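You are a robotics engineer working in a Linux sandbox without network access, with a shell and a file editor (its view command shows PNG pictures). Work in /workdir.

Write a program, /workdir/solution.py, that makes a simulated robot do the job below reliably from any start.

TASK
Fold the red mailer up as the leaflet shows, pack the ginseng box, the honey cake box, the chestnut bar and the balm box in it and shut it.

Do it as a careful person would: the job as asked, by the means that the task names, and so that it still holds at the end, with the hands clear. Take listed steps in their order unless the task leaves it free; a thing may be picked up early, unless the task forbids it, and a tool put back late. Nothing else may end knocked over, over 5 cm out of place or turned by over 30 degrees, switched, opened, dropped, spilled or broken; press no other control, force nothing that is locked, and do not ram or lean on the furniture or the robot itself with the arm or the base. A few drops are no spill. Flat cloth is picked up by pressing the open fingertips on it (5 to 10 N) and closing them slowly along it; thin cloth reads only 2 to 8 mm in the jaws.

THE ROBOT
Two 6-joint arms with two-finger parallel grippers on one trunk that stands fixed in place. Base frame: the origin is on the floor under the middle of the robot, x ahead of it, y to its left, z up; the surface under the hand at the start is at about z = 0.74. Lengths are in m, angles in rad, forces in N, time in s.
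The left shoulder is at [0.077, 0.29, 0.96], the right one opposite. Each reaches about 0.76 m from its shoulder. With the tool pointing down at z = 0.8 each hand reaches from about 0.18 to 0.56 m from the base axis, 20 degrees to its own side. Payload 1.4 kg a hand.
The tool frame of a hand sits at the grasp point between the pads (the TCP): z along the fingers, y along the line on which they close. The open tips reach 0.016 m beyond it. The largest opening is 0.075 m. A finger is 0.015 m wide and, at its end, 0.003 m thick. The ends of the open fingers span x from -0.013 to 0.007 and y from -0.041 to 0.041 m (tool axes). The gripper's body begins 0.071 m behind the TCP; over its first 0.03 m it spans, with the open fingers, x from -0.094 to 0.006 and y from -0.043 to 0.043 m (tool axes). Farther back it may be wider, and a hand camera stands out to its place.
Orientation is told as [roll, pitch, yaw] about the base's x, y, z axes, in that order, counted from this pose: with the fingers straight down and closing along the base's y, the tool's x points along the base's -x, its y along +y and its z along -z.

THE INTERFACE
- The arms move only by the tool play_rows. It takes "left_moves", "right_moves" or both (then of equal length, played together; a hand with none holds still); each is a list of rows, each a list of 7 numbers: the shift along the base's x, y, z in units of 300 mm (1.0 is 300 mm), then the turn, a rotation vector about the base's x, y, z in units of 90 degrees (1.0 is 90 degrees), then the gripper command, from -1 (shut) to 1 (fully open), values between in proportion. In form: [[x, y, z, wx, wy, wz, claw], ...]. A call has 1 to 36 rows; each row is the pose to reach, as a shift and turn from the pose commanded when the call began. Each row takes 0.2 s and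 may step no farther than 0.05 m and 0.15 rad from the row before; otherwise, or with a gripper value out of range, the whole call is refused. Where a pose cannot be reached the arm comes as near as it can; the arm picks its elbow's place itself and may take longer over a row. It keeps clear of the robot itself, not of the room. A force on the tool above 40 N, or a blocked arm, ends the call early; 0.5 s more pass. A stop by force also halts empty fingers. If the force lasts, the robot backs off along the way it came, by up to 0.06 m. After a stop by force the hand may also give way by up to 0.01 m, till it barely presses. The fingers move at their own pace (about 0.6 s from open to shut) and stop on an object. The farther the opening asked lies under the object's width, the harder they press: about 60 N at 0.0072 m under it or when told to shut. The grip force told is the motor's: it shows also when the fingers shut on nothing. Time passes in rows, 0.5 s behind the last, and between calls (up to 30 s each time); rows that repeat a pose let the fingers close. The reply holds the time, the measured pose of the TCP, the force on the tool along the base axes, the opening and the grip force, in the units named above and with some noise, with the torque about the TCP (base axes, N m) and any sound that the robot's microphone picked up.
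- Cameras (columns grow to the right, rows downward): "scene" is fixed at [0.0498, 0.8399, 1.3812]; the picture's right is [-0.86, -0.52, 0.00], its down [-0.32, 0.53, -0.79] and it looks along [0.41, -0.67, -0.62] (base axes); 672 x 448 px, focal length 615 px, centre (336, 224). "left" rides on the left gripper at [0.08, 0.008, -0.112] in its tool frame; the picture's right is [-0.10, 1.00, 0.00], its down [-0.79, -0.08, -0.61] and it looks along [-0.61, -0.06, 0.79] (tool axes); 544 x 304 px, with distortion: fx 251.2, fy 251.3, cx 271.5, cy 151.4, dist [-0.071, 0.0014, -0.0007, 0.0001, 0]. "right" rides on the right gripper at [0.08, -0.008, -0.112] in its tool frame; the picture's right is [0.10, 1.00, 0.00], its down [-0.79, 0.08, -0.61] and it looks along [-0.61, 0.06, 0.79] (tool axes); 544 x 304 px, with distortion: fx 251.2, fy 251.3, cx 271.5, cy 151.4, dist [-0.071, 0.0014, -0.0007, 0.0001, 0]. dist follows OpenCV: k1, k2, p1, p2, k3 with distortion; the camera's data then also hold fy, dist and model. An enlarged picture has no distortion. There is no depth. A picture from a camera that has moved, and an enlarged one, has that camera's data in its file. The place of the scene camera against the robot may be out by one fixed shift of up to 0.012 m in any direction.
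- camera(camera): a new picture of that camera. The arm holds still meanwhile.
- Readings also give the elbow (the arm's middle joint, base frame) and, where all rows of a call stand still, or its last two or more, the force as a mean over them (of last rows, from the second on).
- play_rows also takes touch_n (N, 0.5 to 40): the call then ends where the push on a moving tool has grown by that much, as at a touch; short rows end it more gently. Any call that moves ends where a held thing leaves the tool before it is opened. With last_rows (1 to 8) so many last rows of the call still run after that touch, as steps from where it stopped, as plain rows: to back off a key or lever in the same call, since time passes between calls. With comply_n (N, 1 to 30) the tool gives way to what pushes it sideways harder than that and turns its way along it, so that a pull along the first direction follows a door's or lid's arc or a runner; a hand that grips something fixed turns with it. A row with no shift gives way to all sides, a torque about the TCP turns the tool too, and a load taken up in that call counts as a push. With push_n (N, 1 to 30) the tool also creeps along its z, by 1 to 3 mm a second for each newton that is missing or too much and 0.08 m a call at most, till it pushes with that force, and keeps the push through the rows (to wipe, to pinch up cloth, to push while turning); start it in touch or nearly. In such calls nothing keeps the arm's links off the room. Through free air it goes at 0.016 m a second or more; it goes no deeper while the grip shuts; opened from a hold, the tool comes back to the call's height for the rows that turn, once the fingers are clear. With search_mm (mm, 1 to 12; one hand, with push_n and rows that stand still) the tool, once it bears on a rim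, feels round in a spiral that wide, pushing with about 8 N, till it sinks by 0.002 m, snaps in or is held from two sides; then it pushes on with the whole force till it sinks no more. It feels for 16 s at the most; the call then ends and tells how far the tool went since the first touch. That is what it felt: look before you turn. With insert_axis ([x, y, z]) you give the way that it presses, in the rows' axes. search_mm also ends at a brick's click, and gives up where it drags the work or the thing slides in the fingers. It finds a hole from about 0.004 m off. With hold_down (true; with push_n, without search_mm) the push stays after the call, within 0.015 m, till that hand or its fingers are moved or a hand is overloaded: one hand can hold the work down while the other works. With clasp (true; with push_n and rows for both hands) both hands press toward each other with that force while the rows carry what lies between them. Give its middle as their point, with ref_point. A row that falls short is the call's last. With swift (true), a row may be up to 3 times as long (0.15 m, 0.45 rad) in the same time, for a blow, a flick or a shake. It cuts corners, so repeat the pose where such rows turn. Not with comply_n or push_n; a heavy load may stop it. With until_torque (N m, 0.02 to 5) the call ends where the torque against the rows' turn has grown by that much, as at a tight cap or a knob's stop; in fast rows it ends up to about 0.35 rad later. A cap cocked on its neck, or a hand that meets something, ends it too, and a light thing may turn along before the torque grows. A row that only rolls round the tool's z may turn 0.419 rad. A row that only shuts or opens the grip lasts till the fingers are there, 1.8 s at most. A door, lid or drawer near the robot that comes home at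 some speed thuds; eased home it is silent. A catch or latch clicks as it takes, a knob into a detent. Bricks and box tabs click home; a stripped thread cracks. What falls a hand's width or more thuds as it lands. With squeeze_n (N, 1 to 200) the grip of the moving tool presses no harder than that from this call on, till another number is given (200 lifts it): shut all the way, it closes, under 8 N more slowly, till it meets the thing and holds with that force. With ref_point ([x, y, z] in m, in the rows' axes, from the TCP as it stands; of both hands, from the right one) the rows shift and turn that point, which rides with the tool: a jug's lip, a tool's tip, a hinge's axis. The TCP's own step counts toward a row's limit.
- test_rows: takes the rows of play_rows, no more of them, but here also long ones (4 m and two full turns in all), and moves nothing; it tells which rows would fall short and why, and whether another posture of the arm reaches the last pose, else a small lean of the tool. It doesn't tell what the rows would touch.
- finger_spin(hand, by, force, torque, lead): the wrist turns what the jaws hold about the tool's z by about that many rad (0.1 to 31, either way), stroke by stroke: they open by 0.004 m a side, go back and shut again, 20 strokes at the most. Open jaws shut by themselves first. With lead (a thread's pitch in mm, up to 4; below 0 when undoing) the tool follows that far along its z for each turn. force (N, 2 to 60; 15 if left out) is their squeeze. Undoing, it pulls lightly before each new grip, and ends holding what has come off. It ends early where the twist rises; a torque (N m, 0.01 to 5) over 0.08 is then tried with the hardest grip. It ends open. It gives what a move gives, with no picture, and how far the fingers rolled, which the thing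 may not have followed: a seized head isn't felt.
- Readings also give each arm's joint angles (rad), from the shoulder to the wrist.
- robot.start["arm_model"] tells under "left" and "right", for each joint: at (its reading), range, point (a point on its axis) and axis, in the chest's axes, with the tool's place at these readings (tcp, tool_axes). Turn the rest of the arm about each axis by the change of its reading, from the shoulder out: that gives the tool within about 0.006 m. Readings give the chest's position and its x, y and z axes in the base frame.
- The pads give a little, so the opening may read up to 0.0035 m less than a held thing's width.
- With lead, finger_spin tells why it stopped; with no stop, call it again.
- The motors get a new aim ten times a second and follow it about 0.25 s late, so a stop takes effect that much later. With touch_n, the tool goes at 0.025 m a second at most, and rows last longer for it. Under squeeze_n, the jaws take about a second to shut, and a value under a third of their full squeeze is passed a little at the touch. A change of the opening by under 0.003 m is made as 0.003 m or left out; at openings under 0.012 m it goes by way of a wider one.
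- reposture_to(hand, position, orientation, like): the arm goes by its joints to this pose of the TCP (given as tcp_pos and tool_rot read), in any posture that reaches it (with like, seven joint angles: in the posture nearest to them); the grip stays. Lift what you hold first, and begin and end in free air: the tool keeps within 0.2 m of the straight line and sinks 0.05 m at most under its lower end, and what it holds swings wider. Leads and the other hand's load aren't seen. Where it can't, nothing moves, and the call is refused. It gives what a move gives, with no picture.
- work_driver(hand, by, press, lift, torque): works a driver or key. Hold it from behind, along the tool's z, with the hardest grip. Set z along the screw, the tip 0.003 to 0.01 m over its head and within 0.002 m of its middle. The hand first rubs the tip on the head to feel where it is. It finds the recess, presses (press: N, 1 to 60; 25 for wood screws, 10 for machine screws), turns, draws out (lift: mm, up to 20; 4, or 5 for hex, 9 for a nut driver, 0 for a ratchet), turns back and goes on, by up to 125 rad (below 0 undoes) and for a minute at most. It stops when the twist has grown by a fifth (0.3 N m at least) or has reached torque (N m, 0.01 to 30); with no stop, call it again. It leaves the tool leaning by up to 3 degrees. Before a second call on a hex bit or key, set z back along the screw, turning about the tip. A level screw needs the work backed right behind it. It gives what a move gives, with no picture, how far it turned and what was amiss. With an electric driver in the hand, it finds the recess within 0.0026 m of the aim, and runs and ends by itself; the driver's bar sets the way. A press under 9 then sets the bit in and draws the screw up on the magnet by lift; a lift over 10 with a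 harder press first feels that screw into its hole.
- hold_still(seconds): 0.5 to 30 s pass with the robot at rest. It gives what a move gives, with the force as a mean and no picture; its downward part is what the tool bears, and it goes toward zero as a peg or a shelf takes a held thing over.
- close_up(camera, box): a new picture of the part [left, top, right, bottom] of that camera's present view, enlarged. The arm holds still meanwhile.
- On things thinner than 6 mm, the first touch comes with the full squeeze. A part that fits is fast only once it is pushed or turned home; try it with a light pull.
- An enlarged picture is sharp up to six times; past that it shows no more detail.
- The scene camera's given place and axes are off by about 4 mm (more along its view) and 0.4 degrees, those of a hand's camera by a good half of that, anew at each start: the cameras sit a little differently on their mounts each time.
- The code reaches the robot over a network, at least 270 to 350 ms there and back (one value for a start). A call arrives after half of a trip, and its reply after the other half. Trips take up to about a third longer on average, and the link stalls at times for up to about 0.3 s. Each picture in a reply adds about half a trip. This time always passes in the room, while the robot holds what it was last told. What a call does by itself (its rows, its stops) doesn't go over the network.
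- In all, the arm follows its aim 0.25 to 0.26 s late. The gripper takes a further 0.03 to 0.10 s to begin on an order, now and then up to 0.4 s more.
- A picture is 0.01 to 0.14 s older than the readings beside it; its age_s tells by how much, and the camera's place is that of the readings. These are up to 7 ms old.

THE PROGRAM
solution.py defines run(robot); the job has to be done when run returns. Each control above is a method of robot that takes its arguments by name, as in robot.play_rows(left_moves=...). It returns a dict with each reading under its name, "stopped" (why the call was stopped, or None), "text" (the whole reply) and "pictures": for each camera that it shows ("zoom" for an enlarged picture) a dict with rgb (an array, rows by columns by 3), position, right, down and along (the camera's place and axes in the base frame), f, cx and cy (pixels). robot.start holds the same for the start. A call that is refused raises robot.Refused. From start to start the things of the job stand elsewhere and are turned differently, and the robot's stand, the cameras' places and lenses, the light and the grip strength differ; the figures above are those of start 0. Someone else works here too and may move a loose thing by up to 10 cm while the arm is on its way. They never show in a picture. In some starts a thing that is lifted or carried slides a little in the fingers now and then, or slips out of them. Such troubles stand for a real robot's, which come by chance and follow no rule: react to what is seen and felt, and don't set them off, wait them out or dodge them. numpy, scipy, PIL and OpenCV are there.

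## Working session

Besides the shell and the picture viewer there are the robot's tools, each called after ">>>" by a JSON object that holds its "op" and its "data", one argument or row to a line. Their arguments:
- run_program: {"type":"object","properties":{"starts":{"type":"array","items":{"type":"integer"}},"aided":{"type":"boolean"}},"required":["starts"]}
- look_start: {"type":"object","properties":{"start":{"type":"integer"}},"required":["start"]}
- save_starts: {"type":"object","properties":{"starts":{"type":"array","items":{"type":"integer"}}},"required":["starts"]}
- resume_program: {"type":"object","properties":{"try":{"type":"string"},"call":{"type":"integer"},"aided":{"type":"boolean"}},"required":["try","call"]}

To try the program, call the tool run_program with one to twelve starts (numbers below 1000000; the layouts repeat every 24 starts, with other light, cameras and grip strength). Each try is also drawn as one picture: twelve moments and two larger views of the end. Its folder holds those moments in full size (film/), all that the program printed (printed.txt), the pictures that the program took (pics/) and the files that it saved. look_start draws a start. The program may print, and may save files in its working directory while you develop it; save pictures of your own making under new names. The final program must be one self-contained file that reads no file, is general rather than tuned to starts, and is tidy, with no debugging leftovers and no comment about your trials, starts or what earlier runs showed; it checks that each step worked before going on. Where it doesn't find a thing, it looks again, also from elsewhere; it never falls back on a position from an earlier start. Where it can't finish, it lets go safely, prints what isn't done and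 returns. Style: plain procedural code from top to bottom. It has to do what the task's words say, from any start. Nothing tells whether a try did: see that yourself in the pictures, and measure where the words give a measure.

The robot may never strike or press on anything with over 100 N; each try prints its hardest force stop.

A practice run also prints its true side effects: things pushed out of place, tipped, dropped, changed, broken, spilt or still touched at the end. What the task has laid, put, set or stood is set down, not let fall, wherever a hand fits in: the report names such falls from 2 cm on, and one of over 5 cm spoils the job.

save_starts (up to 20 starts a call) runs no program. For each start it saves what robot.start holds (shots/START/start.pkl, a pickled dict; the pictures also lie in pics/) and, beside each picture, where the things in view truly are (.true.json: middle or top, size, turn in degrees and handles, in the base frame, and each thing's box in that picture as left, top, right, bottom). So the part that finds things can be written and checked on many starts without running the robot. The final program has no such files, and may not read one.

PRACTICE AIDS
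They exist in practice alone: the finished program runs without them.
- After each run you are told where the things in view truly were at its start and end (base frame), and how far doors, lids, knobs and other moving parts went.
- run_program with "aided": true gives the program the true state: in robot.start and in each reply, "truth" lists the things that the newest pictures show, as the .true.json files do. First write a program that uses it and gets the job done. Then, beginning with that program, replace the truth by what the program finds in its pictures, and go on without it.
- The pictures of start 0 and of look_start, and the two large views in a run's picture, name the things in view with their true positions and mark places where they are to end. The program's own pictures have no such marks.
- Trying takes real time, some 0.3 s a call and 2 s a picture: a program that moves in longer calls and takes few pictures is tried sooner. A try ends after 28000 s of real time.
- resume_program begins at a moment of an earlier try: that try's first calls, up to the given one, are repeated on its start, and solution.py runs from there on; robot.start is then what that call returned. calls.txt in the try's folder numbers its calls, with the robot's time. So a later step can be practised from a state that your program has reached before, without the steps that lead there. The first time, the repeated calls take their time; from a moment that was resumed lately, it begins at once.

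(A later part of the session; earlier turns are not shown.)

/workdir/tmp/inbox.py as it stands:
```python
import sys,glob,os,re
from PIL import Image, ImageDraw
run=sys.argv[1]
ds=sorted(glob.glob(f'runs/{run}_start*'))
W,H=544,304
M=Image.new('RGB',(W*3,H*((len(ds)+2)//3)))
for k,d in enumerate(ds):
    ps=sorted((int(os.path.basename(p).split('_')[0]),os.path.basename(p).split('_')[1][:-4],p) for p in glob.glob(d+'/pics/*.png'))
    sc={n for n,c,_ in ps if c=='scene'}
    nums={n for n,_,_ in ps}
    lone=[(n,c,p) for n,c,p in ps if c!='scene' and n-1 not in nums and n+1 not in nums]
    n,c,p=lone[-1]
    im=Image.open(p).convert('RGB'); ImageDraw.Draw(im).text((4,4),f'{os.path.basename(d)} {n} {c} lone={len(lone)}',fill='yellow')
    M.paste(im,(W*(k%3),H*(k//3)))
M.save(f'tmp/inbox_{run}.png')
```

>>> {"op": "run_program", "data": {
  "starts": [144,150,153,155,158,160,162,164,165,167]
}}

```text
start 144: the program ran to its end; ended at 1279 s after 568 calls; force stops 1, the hardest at 44 N; side effects: none; picture: runs/065_start144/film.png
truly, at the start (base frame, m): red mailer middle [0.444, -0.078, 0.741], turned 23.0 degrees; ginseng box middle [0.359, 0.316, 0.749], turned -20.0 degrees; red mailer inside top [0.442, -0.074, 0.743], turned 23.0 degrees; honey cake box middle [0.338, 0.445, 0.749], turned 140.0 degrees; chestnut bar middle [0.307, -0.317, 0.748], turned 8.0 degrees; balm box middle [0.469, -0.316, 0.749], turned 74.0 degrees; red mailer tuck flap middle [0.331, 0.186, 0.741], turned to -0.0 degrees (shut 90.0, open 0.0); red mailer left front ear middle [0.358, -0.22, 0.741], turned to -0.0 degrees (shut 90.0, open 0.0); red mailer left outer wall middle [0.315, -0.133, 0.741], turned to 0.0 degrees (shut 90.0, open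 0.0); red mailer lid middle [0.367, 0.101, 0.741], turned to 0.0 degrees (shut 90.0, open 0.0); red mailer left wall top middle [0.283, -0.147, 0.741], turned to 0.0 degrees (shut 90.0, open 0.0); red mailer left inner wall middle [0.251, -0.161, 0.741], turned to 0.0 degrees (shut 90.0, open 0.0); red mailer right lid wing middle [0.477, 0.15, 0.741], turned to 0.0 degrees (shut 90.0, open 0.0); red mailer front wall middle [0.482, -0.168, 0.741], turned to 0.0 degrees (shut 90.0, open 0.0); red mailer left back ear middle [0.282, -0.042, 0.741], turned to 0.0 degrees (shut 90.0, open 0.0); red mailer left lid wing middle [0.256, 0.055, 0.741], turned to 0.0 degrees (shut 90.0, open 0.0)
truly, at the end (base frame, m): red mailer right wall top middle [0.356, -0.109, 0.805], turned to 89.6 degrees (shut 90.0, open 0.0); red mailer right outer wall middle [0.355, -0.112, 0.773], turned to 89.6 degrees (shut 90.0, open 0.0); green lead middle [0.347, -0.575, 0.743]; red mailer left wall top middle [0.386, 0.099, 0.805], turned to 88.1 degrees (shut 90.0, open 0.0); red mailer right inner wall middle [0.356, -0.105, 0.774], turned to 89.8 degrees (shut 90.0, open 0.0); red mailer right lid wing middle [0.357, -0.101, 0.779], turned to 89.9 degrees (shut 90.0, open 0.0); mailer leaflet middle [0.61, 0.393, 0.873], turned -86.0 degrees; green plug middle [0.453, -0.549, 0.746], turned -90.0 degrees; red mailer left outer wall middle [0.387, 0.103, 0.773], turned to 89.6 degrees (shut 90.0, open 0.0); red mailer left inner wall middle [0.386, 0.096, 0.774], turned to 91.2 degrees (shut 90.0, open 0.0); red mailer left lid wing middle [0.385, 0.092, 0.779], turned to 89.1 degrees (shut 90.0, open 0.0); red plug middle [0.348, -0.641, 0.746], turned -90.0 degrees; green plug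 middle [0.453, -0.601, 0.746], turned -90.0 degrees; red lead middle [0.242, -0.667, 0.743]; red mailer lid middle [0.372, -0.005, 0.802], turned to 91.0 degrees (shut 90.0, open 0.0); red plug middle [0.348, -0.693, 0.746], turned -90.0 degrees
truly, parts that move: red mailer tuck flap turns from 90 (shut) to 0 (open) degrees: -0 at the start, -1.1 to 121.6 on the way, 88.5 at the end; red mailer left front ear turns from 90 (shut) to 0 (open) degrees: -0 at the start, -1.9 to 150.2 on the way, 89.6 at the end; red mailer left outer wall turns from 90 (shut) to 0 (open) degrees: 0 at the start, -0.1 to 90.5 on the way, 89.6 at the end; red mailer lid turns from 90 (shut) to 0 (open) degrees: 0 at the start, -4.1 to 91.1 on the way, 91 at the end; red mailer left wall top turns from 90 (shut) to 0 (open) degrees: 0 at the start, -0.2 to 99 on the way, 88.1 at the end; red mailer left inner wall turns from 90 (shut) to 0 (open) degrees: 0 at the start, 0 to 110 on the way, 91.2 at the end; red mailer right lid wing turns from 90 (shut) to 0 (open) degrees: 0 at the start, -12 to 151.4 on the way, 89.9 at the end; red mailer front wall turns from 90 (shut) to 0 (open) degrees: 0 at the start, 0 to 135.2 on the way, 89.3 at the end
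The mailer is folded, packed and shut.

start 150: the program ran to its end; ended at 1041 s after 497 calls; force stops 0; side effects: none; picture: runs/065_start150/film.png
truly, at the start (base frame, m): red mailer middle [0.454, -0.11, 0.741], turned -108.0 degrees; ginseng box middle [0.532, 0.359, 0.749], turned -130.0 degrees; red mailer inside top [0.458, -0.111, 0.743], turned -108.0 degrees; honey cake box middle [0.616, 0.18, 0.749], turned 103.0 degrees; chestnut bar middle [0.49, -0.419, 0.748], turned 160.0 degrees; balm box middle [0.649, -0.443, 0.749], turned 120.0 degrees; red mailer left front ear middle [0.404, 0.048, 0.741], turned to -0.0 degrees (shut 90.0, open 0.0); red mailer front wall middle [0.361, -0.08, 0.741], turned to 0.0 degrees (shut 90.0, open 0.0); red mailer left outer wall middle [0.497, 0.023, 0.741], turned to 0.0 degrees (shut 90.0, open 0.0); red mailer left wall top middle [0.508, 0.057, 0.741], turned to 0.0 degrees (shut 90.0, open 0.0); red mailer left inner wall middle [0.519, 0.089, 0.741], turned to 0.0 degrees (shut 90.0, open 0.0); green lead middle [0.497, -0.725, 0.743]; red lead middle [0.392, -0.817, 0.743]; red mailer right inner wall middle [0.39, -0.309, 0.741], turned to 0.0 degrees (shut 90.0, open 0.0); red plug middle [0.498, -0.791, 0.746], turned -90.0 degrees; red mailer left back ear middle [0.588, -0.011, 0.741], turned to 0.0 degrees (shut 90.0, open 0.0)
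truly, at the end (base frame, m): red mailer left wall top middle [0.415, 0.119, 0.805], turned to 89.0 degrees (shut 90.0, open 0.0); red mailer right wall top middle [0.4, -0.091, 0.805], turned to 90.2 degrees (shut 90.0, open 0.0); red mailer left outer wall middle [0.415, 0.123, 0.773], turned to 89.6 degrees (shut 90.0, open 0.0); red mailer left lid wing middle [0.414, 0.112, 0.779], turned to 89.1 degrees (shut 90.0, open 0.0); red mailer left inner wall middle [0.414, 0.116, 0.774], turned to 90.3 degrees (shut 90.0, open 0.0); red mailer right outer wall middle [0.4, -0.094, 0.773], turned to 89.6 degrees (shut 90.0, open 0.0); red mailer right inner wall middle [0.4, -0.087, 0.773], turned to 89.2 degrees (shut 90.0, open 0.0); red mailer right lid wing middle [0.4, -0.082, 0.779], turned to 90.5 degrees (shut 90.0, open 0.0); red mailer front wall middle [0.341, 0.019, 0.773], turned to 89.2 degrees (shut 90.0, open 0.0); red mailer tuck flap middle [0.344, 0.019, 0.772], turned to 88.7 degrees (shut 90.0, open 0.0); red mailer lid middle [0.408, 0.014, 0.802], turned to 90.9 degrees (shut 90.0, open 0.0); red mailer back wall middle [0.473, 0.01, 0.773], turned to 91.1 degrees (shut 90.0, open 0.0)
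truly, parts that move: red mailer left front ear turns from 90 (shut) to 0 (open) degrees: -0 at the start, -4.9 to 152.1 on the way, 89.6 at the end; red mailer front wall turns from 90 (shut) to 0 (open) degrees: 0 at the start, 0 to 137.1 on the way, 89.2 at the end; red mailer left outer wall turns from 90 (shut) to 0 (open) degrees: 0 at the start, -0.1 to 90.4 on the way, 89.6 at the end; red mailer left wall top turns from 90 (shut) to 0 (open) degrees: 0 at the start, -0.1 to 99 on the way, 89 at the end; red mailer left inner wall turns from 90 (shut) to 0 (open) degrees: 0 at the start, 0 to 109.2 on the way, 90.3 at the end; red mailer right inner wall turns from 90 (shut) to 0 (open) degrees: 0 at the start, 0 to 106.8 on the way, 89.2 at the end; red mailer left back ear turns from 90 (shut) to 0 (open) degrees: 0 at the start, -17.3 to 150.5 on the way, 89.6 at the end; red mailer right front ear turns from 90 (shut) to 0 (open) degrees: -0 at the start, -4.9 to 152.6 on the way, 89.6 at the end
The mailer is folded, packed and shut.

start 153: the program ran to its end; ended at 1148 s after 524 calls; force stops 0; side effects: none; picture: runs/065_start153/film.png
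truly, at the start (base frame, m): red mailer middle [0.415, -0.005, 0.741], turned -101.0 degrees; ginseng box middle [0.297, 0.29, 0.749], turned 129.0 degrees; red mailer inside top [0.419, -0.006, 0.743], turned -101.0 degrees; honey cake box middle [0.5, 0.316, 0.749], turned 163.0 degrees; chestnut bar middle [0.397, -0.38, 0.748], turned -159.0 degrees; balm box middle [0.519, -0.28, 0.749], turned -86.0 degrees; red mailer right front ear middle [0.295, -0.12, 0.741], turned to -0.0 degrees (shut 90.0, open 0.0); red mailer left front ear middle [0.345, 0.145, 0.741], turned to -0.0 degrees (shut 90.0, open 0.0); red mailer right outer wall middle [0.389, -0.143, 0.741], turned to 0.0 degrees (shut 90.0, open 0.0); red mailer right wall top middle [0.382, -0.177, 0.741], turned to 0.0 degrees (shut 90.0, open 0.0); red mailer right inner wall middle [0.376, -0.211, 0.741], turned to 0.0 degrees (shut 90.0, open 0.0); red mailer front wall middle [0.319, 0.013, 0.741], turned to 0.0 degrees (shut 90.0, open 0.0); red mailer left outer wall middle [0.441, 0.132, 0.741], turned to 0.0 degrees (shut 90.0, open 0.0); red mailer left wall top middle [0.448, 0.166, 0.741], turned to 0.0 degrees (shut 90.0, open 0.0); red mailer left inner wall middle [0.454, 0.2, 0.741], turned to 0.0 degrees (shut 90.0, open 0.0); red mailer right back ear middle [0.485, -0.156, 0.741], turned to 0.0 degrees (shut 90.0, open 0.0)
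truly, at the end (base frame, m): red mailer middle [0.379, 0.018, 0.741], turned -96.0 degrees; ginseng box middle [0.394, 0.082, 0.752], turned 173.0 degrees; red mailer inside top [0.383, 0.017, 0.743], turned -96.0 degrees; honey cake box middle [0.395, 0.036, 0.752], turned 173.0 degrees; chestnut bar middle [0.317, -0.036, 0.793], turned 173.0 degrees; balm box middle [0.388, -0.007, 0.752], turned -7.0 degrees; red mailer left lid wing middle [0.457, 0.131, 0.871], turned to 1.2 degrees (shut 90.0, open 0.0); red mailer left wall top middle [0.389, 0.122, 0.805], turned to 88.4 degrees (shut 90.0, open 0.0); red mailer right lid wing middle [0.413, -0.083, 0.871], turned to 90.6 degrees (shut 90.0, open 0.0); red mailer left outer wall middle [0.39, 0.126, 0.773], turned to 89.6 degrees (shut 90.0, open 0.0); red mailer right wall top middle [0.368, -0.087, 0.805], turned to 82.9 degrees (shut 90.0, open 0.0); red mailer left inner wall middle [0.389, 0.118, 0.774], turned to 90.9 degrees (shut 90.0, open 0.0); red mailer left back ear middle [0.426, 0.118, 0.772], turned to 89.6 degrees (shut 90.0, open 0.0); red mailer right outer wall middle [0.368, -0.09, 0.773], turned to 89.6 degrees (shut 90.0, open 0.0); red mailer right inner wall middle [0.369, -0.083, 0.774], turned to 96.4 degrees (shut 90.0, open 0.0); red mailer right back ear middle [0.405, -0.091, 0.772], turned to 89.6 degrees (shut 90.0, open 0.0)
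truly, parts that move: red mailer right front ear turns from 90 (shut) to 0 (open) degrees: -0 at the start, -2.7 to 152.3 on the way, 89.6 at the end; red mailer left front ear turns from 90 (shut) to 0 (open) degrees: -0 at the start, -2.7 to 149.7 on the way, 89.6 at the end; red mailer right outer wall turns from 90 (shut) to 0 (open) degrees: 0 at the start, -0.1 to 90.4 on the way, 89.6 at the end; red mailer right wall top turns from 90 (shut) to 0 (open) degrees: 0 at the start, -0.1 to 98.9 on the way, 82.9 at the end; red mailer right inner wall turns from 90 (shut) to 0 (open) degrees: 0 at the start, 0 to 107.9 on the way, 96.4 at the end; red mailer front wall turns from 90 (shut) to 0 (open) degrees: 0 at the start, -0.3 to 135.8 on the way, 89.6 at the end; red mailer left outer wall turns from 90 (shut) to 0 (open) degrees: 0 at the start, -0.1 to 90.4 on the way, 89.6 at the end; red mailer left wall top turns from 90 (shut) to 0 (open) degrees: 0 at the start, -0.1 to 98.8 on the way, 88.4 at the end
Stopped: the front wall could not be gripped. Not done: folding the wings and the tuck flap, shutting the lid

start 155: the program ran to its end; ended at 1113 s after 523 calls; force stops 0; side effects: none; picture: runs/065_start155/film.png
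truly, at the start (base frame, m): red mailer middle [0.357, 0.045, 0.741], turned -99.0 degrees; ginseng box middle [0.255, 0.469, 0.749], turned -37.0 degrees; red mailer inside top [0.361, 0.044, 0.743], turned -99.0 degrees; honey cake box middle [0.356, 0.359, 0.749], turned 47.0 degrees; chestnut bar middle [0.302, -0.294, 0.748], turned 62.0 degrees; balm box middle [0.413, -0.261, 0.749], turned 11.0 degrees; red mailer right outer wall middle [0.334, -0.093, 0.741], turned to 0.0 degrees (shut 90.0, open 0.0); red mailer right wall top middle [0.328, -0.128, 0.741], turned to 0.0 degrees (shut 90.0, open 0.0); red mailer right inner wall middle [0.323, -0.161, 0.741], turned to 0.0 degrees (shut 90.0, open 0.0); red mailer right front ear middle [0.239, -0.072, 0.741], turned to -0.0 degrees (shut 90.0, open 0.0); red mailer right back ear middle [0.43, -0.104, 0.741], turned to 0.0 degrees (shut 90.0, open 0.0); red mailer front wall middle [0.26, 0.061, 0.741], turned to 0.0 degrees (shut 90.0, open 0.0); red mailer left front ear middle [0.284, 0.194, 0.741], turned to -0.0 degrees (shut 90.0, open 0.0); red mailer back wall middle [0.454, 0.029, 0.741], turned to -0.0 degrees (shut 90.0, open 0.0); red mailer left outer wall middle [0.38, 0.183, 0.741], turned to 0.0 degrees (shut 90.0, open 0.0); red mailer left wall top middle [0.386, 0.217, 0.741], turned to 0.0 degrees (shut 90.0, open 0.0)
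truly, at the end (base frame, m): red mailer left wall top middle [0.386, 0.117, 0.805], turned to 89.3 degrees (shut 90.0, open 0.0); green lead middle [0.347, -0.575, 0.743]; red mailer right wall top middle [0.365, -0.092, 0.804], turned to 90.5 degrees (shut 90.0, open 0.0); red mailer left outer wall middle [0.387, 0.121, 0.773], turned to 89.6 degrees (shut 90.0, open 0.0); red mailer left lid wing middle [0.385, 0.109, 0.779], turned to 90.3 degrees (shut 90.0, open 0.0); red mailer left inner wall middle [0.386, 0.113, 0.774], turned to 90.0 degrees (shut 90.0, open 0.0); green plug middle [0.453, -0.549, 0.746], turned -90.0 degrees; red mailer right outer wall middle [0.365, -0.095, 0.773], turned to 89.6 degrees (shut 90.0, open 0.0); red mailer right inner wall middle [0.366, -0.088, 0.773], turned to 88.9 degrees (shut 90.0, open 0.0); red mailer right lid wing middle [0.366, -0.083, 0.779], turned to 92.1 degrees (shut 90.0, open 0.0); mailer leaflet middle [0.625, 0.423, 0.873], turned -89.0 degrees; green plug middle [0.453, -0.601, 0.746], turned -90.0 degrees; red plug middle [0.348, -0.641, 0.746], turned -90.0 degrees; red lead middle [0.242, -0.667, 0.743]; red mailer lid middle [0.376, 0.012, 0.802], turned to 90.9 degrees (shut 90.0, open 0.0); red mailer front wall middle [0.309, 0.019, 0.773], turned to 89.2 degrees (shut 90.0, open 0.0)
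truly, parts that move: red mailer right outer wall turns from 90 (shut) to 0 (open) degrees: 0 at the start, 0 to 90.4 on the way, 89.6 at the end; red mailer right wall top turns from 90 (shut) to 0 (open) degrees: 0 at the start, -0.1 to 99.4 on the way, 90.5 at the end; red mailer right inner wall turns from 90 (shut) to 0 (open) degrees: 0 at the start, 0 to 107.9 on the way, 88.9 at the end; red mailer right front ear turns from 90 (shut) to 0 (open) degrees: -0 at the start, -5.5 to 153.9 on the way, 89.6 at the end; red mailer right back ear turns from 90 (shut) to 0 (open) degrees: 0 at the start, -27 to 152.8 on the way, 89.6 at the end; red mailer front wall turns from 90 (shut) to 0 (open) degrees: 0 at the start, 0 to 137.5 on the way, 89.2 at the end; red mailer left front ear turns from 90 (shut) to 0 (open) degrees: -0 at the start, -5.5 to 150.6 on the way, 89.6 at the end; red mailer back wall turns from 90 (shut) to 0 (open) degrees: -0 at the start, -0 to 91.2 on the way, 91.1 at the end
The mailer is folded, packed and shut.

start 158: the program ran to its end; ended at 1133 s after 525 calls; force stops 0; side effects: none; picture: runs/065_start158/film.png
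truly, at the start (base frame, m): red mailer middle [0.371, -0.005, 0.741], turned -87.0 degrees; ginseng box middle [0.35, 0.323, 0.749], turned 115.0 degrees; red mailer inside top [0.374, -0.004, 0.743], turned -87.0 degrees; honey cake box middle [0.474, 0.348, 0.749], turned -3.0 degrees; chestnut bar middle [0.419, -0.356, 0.748], turned -17.0 degrees; balm box middle [0.591, -0.282, 0.749], turned -93.0 degrees; red mailer right front ear middle [0.281, -0.144, 0.741], turned to -0.0 degrees (shut 90.0, open 0.0); red mailer right outer wall middle [0.378, -0.144, 0.741], turned to 0.0 degrees (shut 90.0, open 0.0); red mailer right wall top middle [0.38, -0.179, 0.741], turned to 0.0 degrees (shut 90.0, open 0.0); red mailer right inner wall middle [0.382, -0.214, 0.741], turned to 0.0 degrees (shut 90.0, open 0.0); red mailer front wall middle [0.273, -0.01, 0.741], turned to 0.0 degrees (shut 90.0, open 0.0); red mailer right back ear middle [0.474, -0.134, 0.741], turned to 0.0 degrees (shut 90.0, open 0.0); red mailer left front ear middle [0.267, 0.125, 0.741], turned to -0.0 degrees (shut 90.0, open 0.0); red mailer left outer wall middle [0.363, 0.135, 0.741], turned to 0.0 degrees (shut 90.0, open 0.0); red mailer left wall top middle [0.361, 0.17, 0.741], turned to 0.0 degrees (shut 90.0, open 0.0); red mailer left inner wall middle [0.359, 0.204, 0.741], turned to 0.0 degrees (shut 90.0, open 0.0)
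truly, at the end (base frame, m): red mailer left wall top middle [0.385, 0.116, 0.805], turned to 88.2 degrees (shut 90.0, open 0.0); red mailer left outer wall middle [0.385, 0.119, 0.773], turned to 89.6 degrees (shut 90.0, open 0.0); red mailer right wall top middle [0.369, -0.094, 0.805], turned to 89.4 degrees (shut 90.0, open 0.0); red mailer left lid wing middle [0.384, 0.108, 0.779], turned to 89.1 degrees (shut 90.0, open 0.0); red mailer left inner wall middle [0.384, 0.112, 0.774], turned to 91.1 degrees (shut 90.0, open 0.0); red mailer right outer wall middle [0.369, -0.098, 0.773], turned to 89.6 degrees (shut 90.0, open 0.0); red mailer right inner wall middle [0.369, -0.09, 0.774], turned to 89.9 degrees (shut 90.0, open 0.0); red mailer right lid wing middle [0.369, -0.086, 0.779], turned to 89.1 degrees (shut 90.0, open 0.0); green lead middle [0.397, -0.625, 0.743]; green plug middle [0.503, -0.599, 0.746], turned -90.0 degrees; red mailer lid middle [0.377, 0.011, 0.802], turned to 91.2 degrees (shut 90.0, open 0.0); red mailer front wall middle [0.31, 0.016, 0.773], turned to 89.4 degrees (shut 90.0, open 0.0); red mailer tuck flap middle [0.313, 0.015, 0.772], turned to 88.4 degrees (shut 90.0, open 0.0); mailer leaflet middle [0.691, 0.368, 0.873], turned -90.0 degrees; red plug middle [0.398, -0.691, 0.746], turned -90.0 degrees; green plug middle [0.503, -0.651, 0.746], turned -90.0 degrees
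truly, parts that move: red mailer right front ear turns from 90 (shut) to 0 (open) degrees: -0 at the start, -2.1 to 152.6 on the way, 89.6 at the end; red mailer right outer wall turns from 90 (shut) to 0 (open) degrees: 0 at the start, 0 to 90.4 on the way, 89.6 at the end; red mailer right wall top turns from 90 (shut) to 0 (open) degrees: 0 at the start, -0.1 to 99.5 on the way, 89.4 at the end; red mailer right inner wall turns from 90 (shut) to 0 (open) degrees: 0 at the start, 0 to 103.3 on the way, 89.9 at the end; red mailer front wall turns from 90 (shut) to 0 (open) degrees: 0 at the start, 0 to 135.2 on the way, 89.4 at the end; red mailer right back ear turns from 90 (shut) to 0 (open) degrees: 0 at the start, -23.7 to 152.7 on the way, 89.6 at the end; red mailer left front ear turns from 90 (shut) to 0 (open) degrees: -0 at the start, -2.1 to 151.8 on the way, 89.6 at the end; red mailer left outer wall turns from 90 (shut) to 0 (open) degrees: 0 at the start, -0.1 to 90.5 on the way, 89.6 at the end
The mailer is folded, packed and shut.

start 160: the program ran to its end; ended at 1403 s after 648 calls; force stops 0; side effects: none; picture: runs/065_start160/film.png
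truly, at the start (base frame, m): red mailer middle [0.4, -0.083, 0.741], turned -106.0 degrees; ginseng box middle [0.523, 0.196, 0.749], turned 108.0 degrees; red mailer inside top [0.404, -0.084, 0.743], turned -106.0 degrees; honey cake box middle [0.329, 0.297, 0.749], turned -70.0 degrees; chestnut bar middle [0.352, -0.452, 0.748], turned 134.0 degrees; balm box middle [0.618, -0.332, 0.749], turned -4.0 degrees; red mailer left front ear middle [0.343, 0.073, 0.741], turned to -0.0 degrees (shut 90.0, open 0.0); red mailer right wall top middle [0.353, -0.251, 0.741], turned to 0.0 degrees (shut 90.0, open 0.0); red mailer right outer wall middle [0.362, -0.217, 0.741], turned to 0.0 degrees (shut 90.0, open 0.0); red mailer right inner wall middle [0.343, -0.284, 0.741], turned to 0.0 degrees (shut 90.0, open 0.0); red mailer right front ear middle [0.27, -0.186, 0.741], turned to -0.0 degrees (shut 90.0, open 0.0); red mailer left outer wall middle [0.438, 0.052, 0.741], turned to 0.0 degrees (shut 90.0, open 0.0); red mailer left wall top middle [0.447, 0.086, 0.741], turned to 0.0 degrees (shut 90.0, open 0.0); red mailer right back ear middle [0.457, -0.239, 0.741], turned to 0.0 degrees (shut 90.0, open 0.0); red mailer left inner wall middle [0.457, 0.119, 0.741], turned to 0.0 degrees (shut 90.0, open 0.0); red mailer front wall middle [0.306, -0.056, 0.741], turned to 0.0 degrees (shut 90.0, open 0.0)
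truly, at the end (base frame, m): red mailer left wall top middle [0.388, 0.117, 0.805], turned to 88.1 degrees (shut 90.0, open 0.0); red mailer right wall top middle [0.369, -0.093, 0.805], turned to 89.2 degrees (shut 90.0, open 0.0); red mailer left outer wall middle [0.388, 0.12, 0.773], turned to 89.6 degrees (shut 90.0, open 0.0); red mailer left lid wing middle [0.387, 0.109, 0.779], turned to 89.1 degrees (shut 90.0, open 0.0); red mailer left inner wall middle [0.388, 0.113, 0.774], turned to 91.3 degrees (shut 90.0, open 0.0); red mailer right outer wall middle [0.369, -0.096, 0.773], turned to 89.6 degrees (shut 90.0, open 0.0); red mailer right inner wall middle [0.37, -0.089, 0.774], turned to 90.1 degrees (shut 90.0, open 0.0); red mailer right lid wing middle [0.37, -0.085, 0.779], turned to 89.1 degrees (shut 90.0, open 0.0); red mailer lid middle [0.379, 0.012, 0.802], turned to 91.0 degrees (shut 90.0, open 0.0); red mailer front wall middle [0.312, 0.018, 0.773], turned to 89.3 degrees (shut 90.0, open 0.0); red mailer tuck flap middle [0.315, 0.018, 0.772], turned to 88.6 degrees (shut 90.0, open 0.0); mailer leaflet middle [0.676, 0.315, 0.873], turned -92.0 degrees; green lead middle [0.397, -0.675, 0.743]; green plug middle [0.503, -0.649, 0.746], turned -90.0 degrees; red mailer back wall middle [0.444, 0.006, 0.773], turned to 91.1 degrees (shut 90.0, open 0.0)
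truly, parts that move: red mailer left front ear turns from 90 (shut) to 0 (open) degrees: -0 at the start, -6.8 to 153 on the way, 89.6 at the end; red mailer right wall top turns from 90 (shut) to 0 (open) degrees: 0 at the start, -0.1 to 89.7 on the way, 89.2 at the end; red mailer right outer wall turns from 90 (shut) to 0 (open) degrees: 0 at the start, -0.1 to 90.4 on the way, 89.6 at the end; red mailer right inner wall turns from 90 (shut) to 0 (open) degrees: 0 at the start, 0 to 107.4 on the way, 90.1 at the end; red mailer right front ear turns from 90 (shut) to 0 (open) degrees: -0 at the start, -6.8 to 90.4 on the way, 89.6 at the end; red mailer left outer wall turns from 90 (shut) to 0 (open) degrees: 0 at the start, -0.1 to 90.4 on the way, 89.6 at the end; red mailer left wall top turns from 90 (shut) to 0 (open) degrees: 0 at the start, -0.1 to 99.2 on the way, 88.1 at the end; red mailer right back ear turns from 90 (shut) to 0 (open) degrees: 0 at the start, -19.3 to 152.6 on the way, 89.6 at the end
The mailer is folded, packed and shut.

start 162: the program ran to its end; ended at 1142 s after 555 calls; force stops 2, the hardest at 40 N; side effects: none; picture: runs/065_start162/film.png
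truly, at the start (base frame, m): red mailer middle [0.317, -0.143, 0.741], turned -85.0 degrees; ginseng box middle [0.324, 0.3, 0.749], turned 167.0 degrees; red mailer inside top [0.321, -0.142, 0.743], turned -85.0 degrees; honey cake box middle [0.441, 0.139, 0.749], turned 179.0 degrees; chestnut bar middle [0.555, -0.375, 0.748], turned -54.0 degrees; balm box middle [0.381, -0.444, 0.749], turned 13.0 degrees; red mailer left wall top middle [0.303, 0.031, 0.741], turned to 0.0 degrees (shut 90.0, open 0.0); red mailer left inner wall middle [0.3, 0.066, 0.741], turned to 0.0 degrees (shut 90.0, open 0.0); red mailer left outer wall middle [0.305, -0.003, 0.741], turned to 0.0 degrees (shut 90.0, open 0.0); red mailer right outer wall middle [0.329, -0.282, 0.741], turned to 0.0 degrees (shut 90.0, open 0.0); red mailer left front ear middle [0.209, -0.016, 0.741], turned to -0.0 degrees (shut 90.0, open 0.0); red mailer right wall top middle [0.331, -0.317, 0.741], turned to 0.0 degrees (shut 90.0, open 0.0); red mailer right back ear middle [0.425, -0.269, 0.741], turned to 0.0 degrees (shut 90.0, open 0.0); red mailer right front ear middle [0.232, -0.285, 0.741], turned to -0.0 degrees (shut 90.0, open 0.0); red mailer right inner wall middle [0.334, -0.351, 0.741], turned to 0.0 degrees (shut 90.0, open 0.0); red mailer left back ear middle [0.402, 0.0, 0.741], turned to 0.0 degrees (shut 90.0, open 0.0)
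truly, at the end (base frame, m): red mailer left wall top middle [0.381, 0.111, 0.805], turned to 87.2 degrees (shut 90.0, open 0.0); red mailer right wall top middle [0.366, -0.098, 0.805], turned to 89.7 degrees (shut 90.0, open 0.0); red mailer left outer wall middle [0.381, 0.115, 0.773], turned to 89.6 degrees (shut 90.0, open 0.0); red mailer left lid wing middle [0.38, 0.104, 0.779], turned to 89.1 degrees (shut 90.0, open 0.0); red mailer left inner wall middle [0.381, 0.108, 0.774], turned to 92.1 degrees (shut 90.0, open 0.0); red mailer right outer wall middle [0.365, -0.102, 0.773], turned to 89.6 degrees (shut 90.0, open 0.0); red mailer right inner wall middle [0.366, -0.095, 0.774], turned to 89.7 degrees (shut 90.0, open 0.0); red mailer right lid wing middle [0.366, -0.091, 0.779], turned to 89.1 degrees (shut 90.0, open 0.0); mailer leaflet middle [0.629, 0.286, 0.873], turned -87.0 degrees; red mailer lid middle [0.374, 0.006, 0.802], turned to 91.0 degrees (shut 90.0, open 0.0); red mailer front wall middle [0.307, 0.011, 0.773], turned to 89.3 degrees (shut 90.0, open 0.0); red mailer tuck flap middle [0.31, 0.011, 0.772], turned to 88.6 degrees (shut 90.0, open 0.0); red mailer back wall middle [0.439, 0.002, 0.773], turned to 91.1 degrees (shut 90.0, open 0.0); green lead middle [0.347, -0.725, 0.743]; green plug middle [0.453, -0.699, 0.746], turned -90.0 degrees
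truly, parts that move: red mailer left wall top turns from 90 (shut) to 0 (open) degrees: 0 at the start, -0.1 to 99.3 on the way, 87.2 at the end; red mailer left inner wall turns from 90 (shut) to 0 (open) degrees: 0 at the start, 0 to 110.5 on the way, 92.1 at the end; red mailer left outer wall turns from 90 (shut) to 0 (open) degrees: 0 at the start, -0.1 to 90.4 on the way, 89.6 at the end; red mailer right outer wall turns from 90 (shut) to 0 (open) degrees: 0 at the start, 0 to 90.4 on the way, 89.6 at the end; red mailer left front ear turns from 90 (shut) to 0 (open) degrees: -0 at the start, -3.5 to 151.8 on the way, 89.6 at the end; red mailer right wall top turns from 90 (shut) to 0 (open) degrees: 0 at the start, -0.1 to 99.5 on the way, 89.7 at the end; red mailer right back ear turns from 90 (shut) to 0 (open) degrees: 0 at the start, -25.5 to 149.5 on the way, 89.6 at the end; red mailer right front ear turns from 90 (shut) to 0 (open) degrees: -0 at the start, -3.5 to 153.2 on the way, 89.6 at the end
The mailer is folded, packed and shut.

start 164: the program ran to its end; ended at 1170 s after 552 calls; force stops 1, the hardest at 40 N; side effects: none; picture: runs/065_start164/film.png
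truly, at the start (base frame, m): red mailer middle [0.408, 0.043, 0.741], turned -106.0 degrees; ginseng box middle [0.347, 0.351, 0.749], turned 80.0 degrees; red mailer inside top [0.412, 0.042, 0.743], turned -106.0 degrees; honey cake box middle [0.468, 0.516, 0.749], turned -122.0 degrees; chestnut bar middle [0.498, -0.319, 0.748], turned 132.0 degrees; balm box middle [0.276, -0.256, 0.749], turned -83.0 degrees; red mailer left front ear middle [0.353, 0.2, 0.741], turned to -0.0 degrees (shut 90.0, open 0.0); red mailer right outer wall middle [0.369, -0.091, 0.741], turned to 0.0 degrees (shut 90.0, open 0.0); red mailer right front ear middle [0.277, -0.059, 0.741], turned to -0.0 degrees (shut 90.0, open 0.0); red mailer right wall top middle [0.359, -0.124, 0.741], turned to 0.0 degrees (shut 90.0, open 0.0); red mailer right inner wall middle [0.349, -0.157, 0.741], turned to 0.0 degrees (shut 90.0, open 0.0); red mailer left outer wall middle [0.447, 0.178, 0.741], turned to 0.0 degrees (shut 90.0, open 0.0); red mailer left wall top middle [0.457, 0.211, 0.741], turned to 0.0 degrees (shut 90.0, open 0.0); red mailer front wall middle [0.314, 0.071, 0.741], turned to 0.0 degrees (shut 90.0, open 0.0); red mailer right back ear middle [0.463, -0.113, 0.741], turned to 0.0 degrees (shut 90.0, open 0.0); red mailer left inner wall middle [0.466, 0.244, 0.741], turned to 0.0 degrees (shut 90.0, open 0.0)
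truly, at the end (base frame, m): green lead middle [0.347, -0.525, 0.743]; red mailer right wall top middle [0.363, -0.113, 0.805], turned to 89.3 degrees (shut 90.0, open 0.0); green plug middle [0.453, -0.499, 0.746], turned -90.0 degrees; red mailer left wall top middle [0.39, 0.095, 0.805], turned to 88.5 degrees (shut 90.0, open 0.0); red mailer right outer wall middle [0.362, -0.116, 0.773], turned to 89.6 degrees (shut 90.0, open 0.0); red mailer right inner wall middle [0.363, -0.109, 0.774], turned to 90.0 degrees (shut 90.0, open 0.0); red mailer right lid wing middle [0.364, -0.105, 0.779], turned to 90.5 degrees (shut 90.0, open 0.0); red plug middle [0.348, -0.591, 0.746], turned -90.0 degrees; red mailer left outer wall middle [0.39, 0.099, 0.773], turned to 89.6 degrees (shut 90.0, open 0.0); green plug middle [0.453, -0.551, 0.746], turned -90.0 degrees; red mailer left lid wing middle [0.389, 0.088, 0.779], turned to 89.1 degrees (shut 90.0, open 0.0); red mailer left inner wall middle [0.39, 0.092, 0.774], turned to 90.8 degrees (shut 90.0, open 0.0); red lead middle [0.242, -0.617, 0.743]; red plug middle [0.348, -0.643, 0.746], turned -90.0 degrees; mailer leaflet middle [0.63, 0.479, 0.873], turned -91.0 degrees; red mailer lid middle [0.377, -0.009, 0.802], turned to 91.0 degrees (shut 90.0, open 0.0)
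truly, parts that move: red mailer left front ear turns from 90 (shut) to 0 (open) degrees: -0 at the start, -8 to 152.5 on the way, 89.6 at the end; red mailer right outer wall turns from 90 (shut) to 0 (open) degrees: 0 at the start, 0 to 90.4 on the way, 89.6 at the end; red mailer right front ear turns from 90 (shut) to 0 (open) degrees: -0 at the start, -8 to 91.3 on the way, 89.6 at the end; red mailer right wall top turns from 90 (shut) to 0 (open) degrees: 0 at the start, -0.1 to 89.8 on the way, 89.3 at the end; red mailer right inner wall turns from 90 (shut) to 0 (open) degrees: 0 at the start, 0 to 108 on the way, 90 at the end; red mailer left outer wall turns from 90 (shut) to 0 (open) degrees: 0 at the start, -0.1 to 90.4 on the way, 89.6 at the end; red mailer left wall top turns from 90 (shut) to 0 (open) degrees: 0 at the start, -0.1 to 99.4 on the way, 88.5 at the end; red mailer front wall turns from 90 (shut) to 0 (open) degrees: 0 at the start, 0 to 138.7 on the way, 89.3 at the end
The mailer is folded, packed and shut.

start 165: the program ran to its end; ended at 1189 s after 550 calls; force stops 0; side effects: none; picture: runs/065_start165/film.png
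truly, at the start (base frame, m): red mailer middle [0.476, -0.199, 0.741], turned -114.0 degrees; ginseng box middle [0.427, 0.235, 0.749], turned 92.0 degrees; red mailer inside top [0.48, -0.201, 0.743], turned -114.0 degrees; honey cake box middle [0.43, 0.117, 0.749], turned 77.0 degrees; chestnut bar middle [0.3, -0.512, 0.748], turned -127.0 degrees; balm box middle [0.609, -0.532, 0.749], turned -45.0 degrees; red mailer right front ear middle [0.332, -0.282, 0.741], turned to -0.0 degrees (shut 90.0, open 0.0); red mailer front wall middle [0.387, -0.159, 0.741], turned to 0.0 degrees (shut 90.0, open 0.0); red mailer right outer wall middle [0.418, -0.327, 0.741], turned to 0.0 degrees (shut 90.0, open 0.0); red mailer right wall top middle [0.404, -0.358, 0.741], turned to 0.0 degrees (shut 90.0, open 0.0); red mailer right inner wall middle [0.39, -0.39, 0.741], turned to 0.0 degrees (shut 90.0, open 0.0); red mailer left front ear middle [0.444, -0.036, 0.741], turned to -0.0 degrees (shut 90.0, open 0.0); red mailer right back ear middle [0.509, -0.362, 0.741], turned to 0.0 degrees (shut 90.0, open 0.0); red mailer left outer wall middle [0.534, -0.072, 0.741], turned to 0.0 degrees (shut 90.0, open 0.0); red mailer back wall middle [0.566, -0.24, 0.741], turned to -0.0 degrees (shut 90.0, open 0.0); red mailer left wall top middle [0.549, -0.04, 0.741], turned to 0.0 degrees (shut 90.0, open 0.0)
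truly, at the end (base frame, m): red mailer left wall top middle [0.386, 0.112, 0.805], turned to 89.5 degrees (shut 90.0, open 0.0); red mailer right wall top middle [0.369, -0.098, 0.805], turned to 90.2 degrees (shut 90.0, open 0.0); red mailer left outer wall middle [0.386, 0.115, 0.773], turned to 89.6 degrees (shut 90.0, open 0.0); red mailer left inner wall middle [0.385, 0.108, 0.774], turned to 89.9 degrees (shut 90.0, open 0.0); red mailer left lid wing middle [0.385, 0.104, 0.779], turned to 90.0 degrees (shut 90.0, open 0.0); red mailer right outer wall middle [0.369, -0.101, 0.773], turned to 89.6 degrees (shut 90.0, open 0.0); red mailer right inner wall middle [0.37, -0.094, 0.773], turned to 89.2 degrees (shut 90.0, open 0.0); red mailer right lid wing middle [0.37, -0.089, 0.779], turned to 91.4 degrees (shut 90.0, open 0.0); red mailer lid middle [0.378, 0.007, 0.802], turned to 91.2 degrees (shut 90.0, open 0.0); red mailer front wall middle [0.311, 0.012, 0.773], turned to 89.3 degrees (shut 90.0, open 0.0); red mailer tuck flap middle [0.314, 0.012, 0.772], turned to 88.4 degrees (shut 90.0, open 0.0); mailer leaflet middle [0.691, 0.257, 0.873], turned -91.0 degrees; red mailer back wall middle [0.443, 0.002, 0.773], turned to 90.9 degrees (shut 90.0, open 0.0); green lead middle [0.397, -0.725, 0.743]
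truly, parts that move: red mailer right front ear turns from 90 (shut) to 0 (open) degrees: -0 at the start, -7 to 92.3 on the way, 89.6 at the end; red mailer front wall turns from 90 (shut) to 0 (open) degrees: 0 at the start, -0.1 to 138.2 on the way, 89.3 at the end; red mailer right outer wall turns from 90 (shut) to 0 (open) degrees: 0 at the start, -0.1 to 90.4 on the way, 89.6 at the end; red mailer right wall top turns from 90 (shut) to 0 (open) degrees: 0 at the start, -0.1 to 99.4 on the way, 90.2 at the end; red mailer right inner wall turns from 90 (shut) to 0 (open) degrees: 0 at the start, 0 to 107.7 on the way, 89.2 at the end; red mailer left front ear turns from 90 (shut) to 0 (open) degrees: -0 at the start, -7 to 151.3 on the way, 89.6 at the end; red mailer right back ear turns from 90 (shut) to 0 (open) degrees: 0 at the start, -26.2 to 150.1 on the way, 89.6 at the end; red mailer left outer wall turns from 90 (shut) to 0 (open) degrees: 0 at the start, -0.1 to 90.4 on the way, 89.6 at the end
The mailer is folded, packed and shut.

start 167: the program ran to its end; ended at 927 s after 427 calls; force stops 3, the hardest at 60 N; side effects: none; picture: runs/065_start167/film.png
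truly, at the start (base frame, m): red mailer middle [0.379, -0.133, 0.741], turned -90.0 degrees; ginseng box middle [0.355, 0.356, 0.749], turned 90.0 degrees; red mailer inside top [0.383, -0.133, 0.743], turned -90.0 degrees; honey cake box middle [0.354, 0.199, 0.749], turned -59.0 degrees; chestnut bar middle [0.264, -0.462, 0.748], turned 177.0 degrees; balm box middle [0.574, -0.396, 0.749], turned -15.0 degrees; red mailer left inner wall middle [0.38, 0.077, 0.741], turned to 0.0 degrees (shut 90.0, open 0.0); red mailer left wall top middle [0.38, 0.042, 0.741], turned to 0.0 degrees (shut 90.0, open 0.0); red mailer left front ear middle [0.283, 0.002, 0.741], turned to -0.0 degrees (shut 90.0, open 0.0); red mailer left outer wall middle [0.379, 0.007, 0.741], turned to 0.0 degrees (shut 90.0, open 0.0); red mailer right front ear middle [0.283, -0.267, 0.741], turned to -0.0 degrees (shut 90.0, open 0.0); red mailer right outer wall middle [0.379, -0.273, 0.741], turned to 0.0 degrees (shut 90.0, open 0.0); red mailer right wall top middle [0.379, -0.307, 0.741], turned to 0.0 degrees (shut 90.0, open 0.0); red mailer left back ear middle [0.476, 0.002, 0.741], turned to 0.0 degrees (shut 90.0, open 0.0); red mailer right inner wall middle [0.379, -0.342, 0.741], turned to 0.0 degrees (shut 90.0, open 0.0); red mailer front wall middle [0.282, -0.132, 0.741], turned to 0.0 degrees (shut 90.0, open 0.0)
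truly, at the end (base frame, m): red mailer middle [0.378, 0.007, 0.741], turned -89.0 degrees; ginseng box middle [0.344, 0.137, 0.749], turned 1.0 degrees; red mailer inside top [0.382, 0.007, 0.743], turned -89.0 degrees; honey cake box middle [0.391, 0.02, 0.752], turned 2.0 degrees; chestnut bar middle [0.264, -0.462, 0.748], turned 177.0 degrees; balm box middle [0.574, -0.396, 0.749], turned -15.0 degrees; red mailer left lid wing middle [0.443, 0.129, 0.871], turned to 1.2 degrees (shut 90.0, open 0.0); red mailer right lid wing middle [0.45, -0.112, 0.871], turned to -1.2 degrees (shut 90.0, open 0.0); red mailer left wall top middle [0.376, 0.112, 0.805], turned to 89.5 degrees (shut 90.0, open 0.0); red mailer right wall top middle [0.38, -0.098, 0.805], turned to 89.7 degrees (shut 90.0, open 0.0); red mailer left front ear middle [0.339, 0.111, 0.772], turned to 89.6 degrees (shut 90.0, open 0.0); red mailer left outer wall middle [0.375, 0.115, 0.773], turned to 89.6 degrees (shut 90.0, open 0.0); red mailer left inner wall middle [0.376, 0.108, 0.774], turned to 89.9 degrees (shut 90.0, open 0.0); red mailer right outer wall middle [0.38, -0.102, 0.773], turned to 89.6 degrees (shut 90.0, open 0.0); red mailer right inner wall middle [0.38, -0.095, 0.774], turned to 89.6 degrees (shut 90.0, open 0.0); red mailer left back ear middle [0.412, 0.113, 0.772], turned to 89.6 degrees (shut 90.0, open 0.0)
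truly, parts that move: red mailer left inner wall turns from 90 (shut) to 0 (open) degrees: 0 at the start, -0.4 to 109.9 on the way, 89.9 at the end; red mailer left wall top turns from 90 (shut) to 0 (open) degrees: 0 at the start, -0.3 to 98.6 on the way, 89.5 at the end; red mailer left front ear turns from 90 (shut) to 0 (open) degrees: -0 at the start, -7.6 to 149.7 on the way, 89.6 at the end; red mailer left outer wall turns from 90 (shut) to 0 (open) degrees: 0 at the start, -0.1 to 90.4 on the way, 89.6 at the end; red mailer right front ear turns from 90 (shut) to 0 (open) degrees: -0 at the start, -7.6 to 149.9 on the way, 89.6 at the end; red mailer right outer wall turns from 90 (shut) to 0 (open) degrees: 0 at the start, 0 to 90.4 on the way, 89.6 at the end; red mailer right wall top turns from 90 (shut) to 0 (open) degrees: 0 at the start, -0.2 to 89.8 on the way, 89.7 at the end; red mailer left back ear turns from 90 (shut) to 0 (open) degrees: 0 at the start, -16.6 to 148.1 on the way, 89.6 at the end
Stopped: the ginseng box could not be moved aside. Not done: packing the items, folding the wings and the tuck flap, shutting the lid
```

```bash
cd /workdir; python3 tmp/inbox.py 065; for d in runs/065_*; do echo $d $(wc -l < $d/calls.txt) $(cat $d/printed.txt); done
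```

```text
runs/065_start144 568 The mailer is folded, packed and shut.
runs/065_start150 497 The mailer is folded, packed and shut.
runs/065_start153 524 Stopped: the front wall could not be gripped. Not done: folding the wings and the tuck flap, shutting the lid
runs/065_start155 523 The mailer is folded, packed and shut.
runs/065_start158 525 The mailer is folded, packed and shut.
runs/065_start160 648 The mailer is folded, packed and shut.
runs/065_start162 555 The mailer is folded, packed and shut.
runs/065_start164 552 The mailer is folded, packed and shut.
runs/065_start165 550 The mailer is folded, packed and shut.
runs/065_start167 427 Stopped: the ginseng box could not be moved aside. Not done: packing the items, folding the wings and the tuck flap, shutting the lid
```

View /workdir/tmp/inbox_065.png

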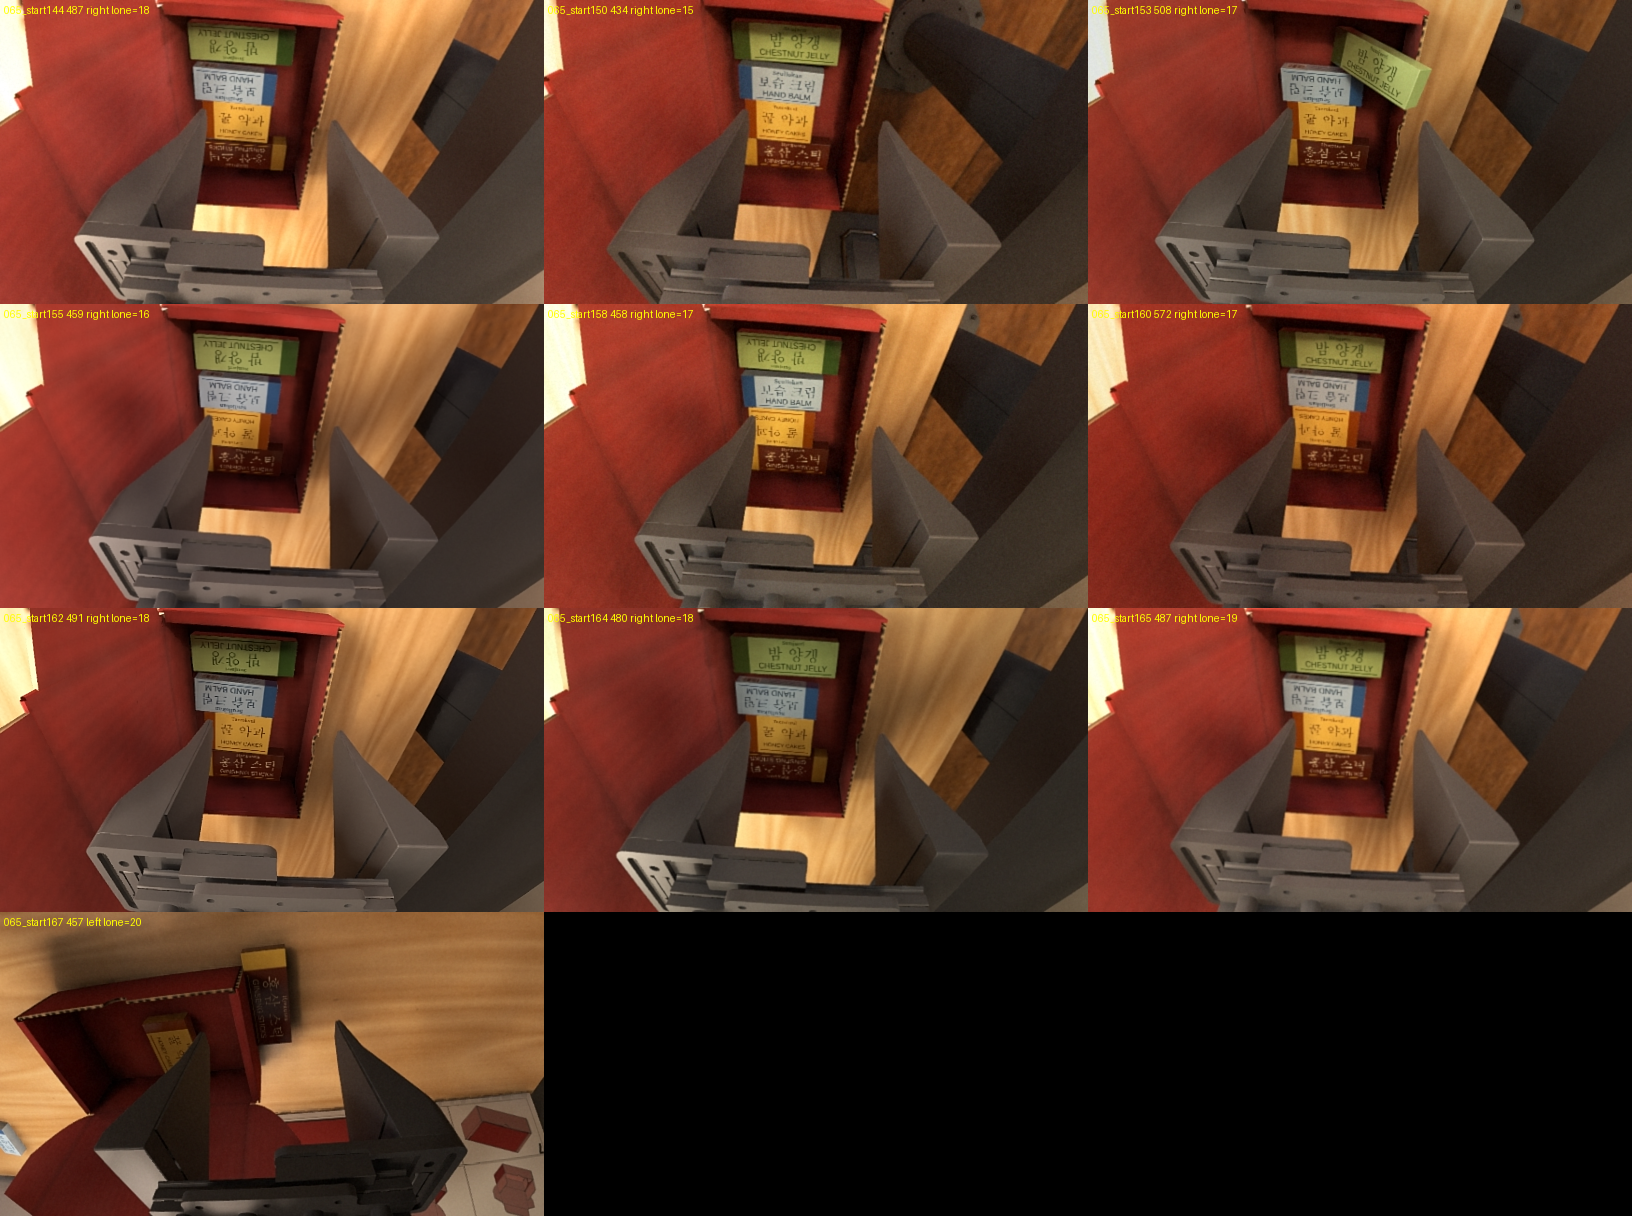

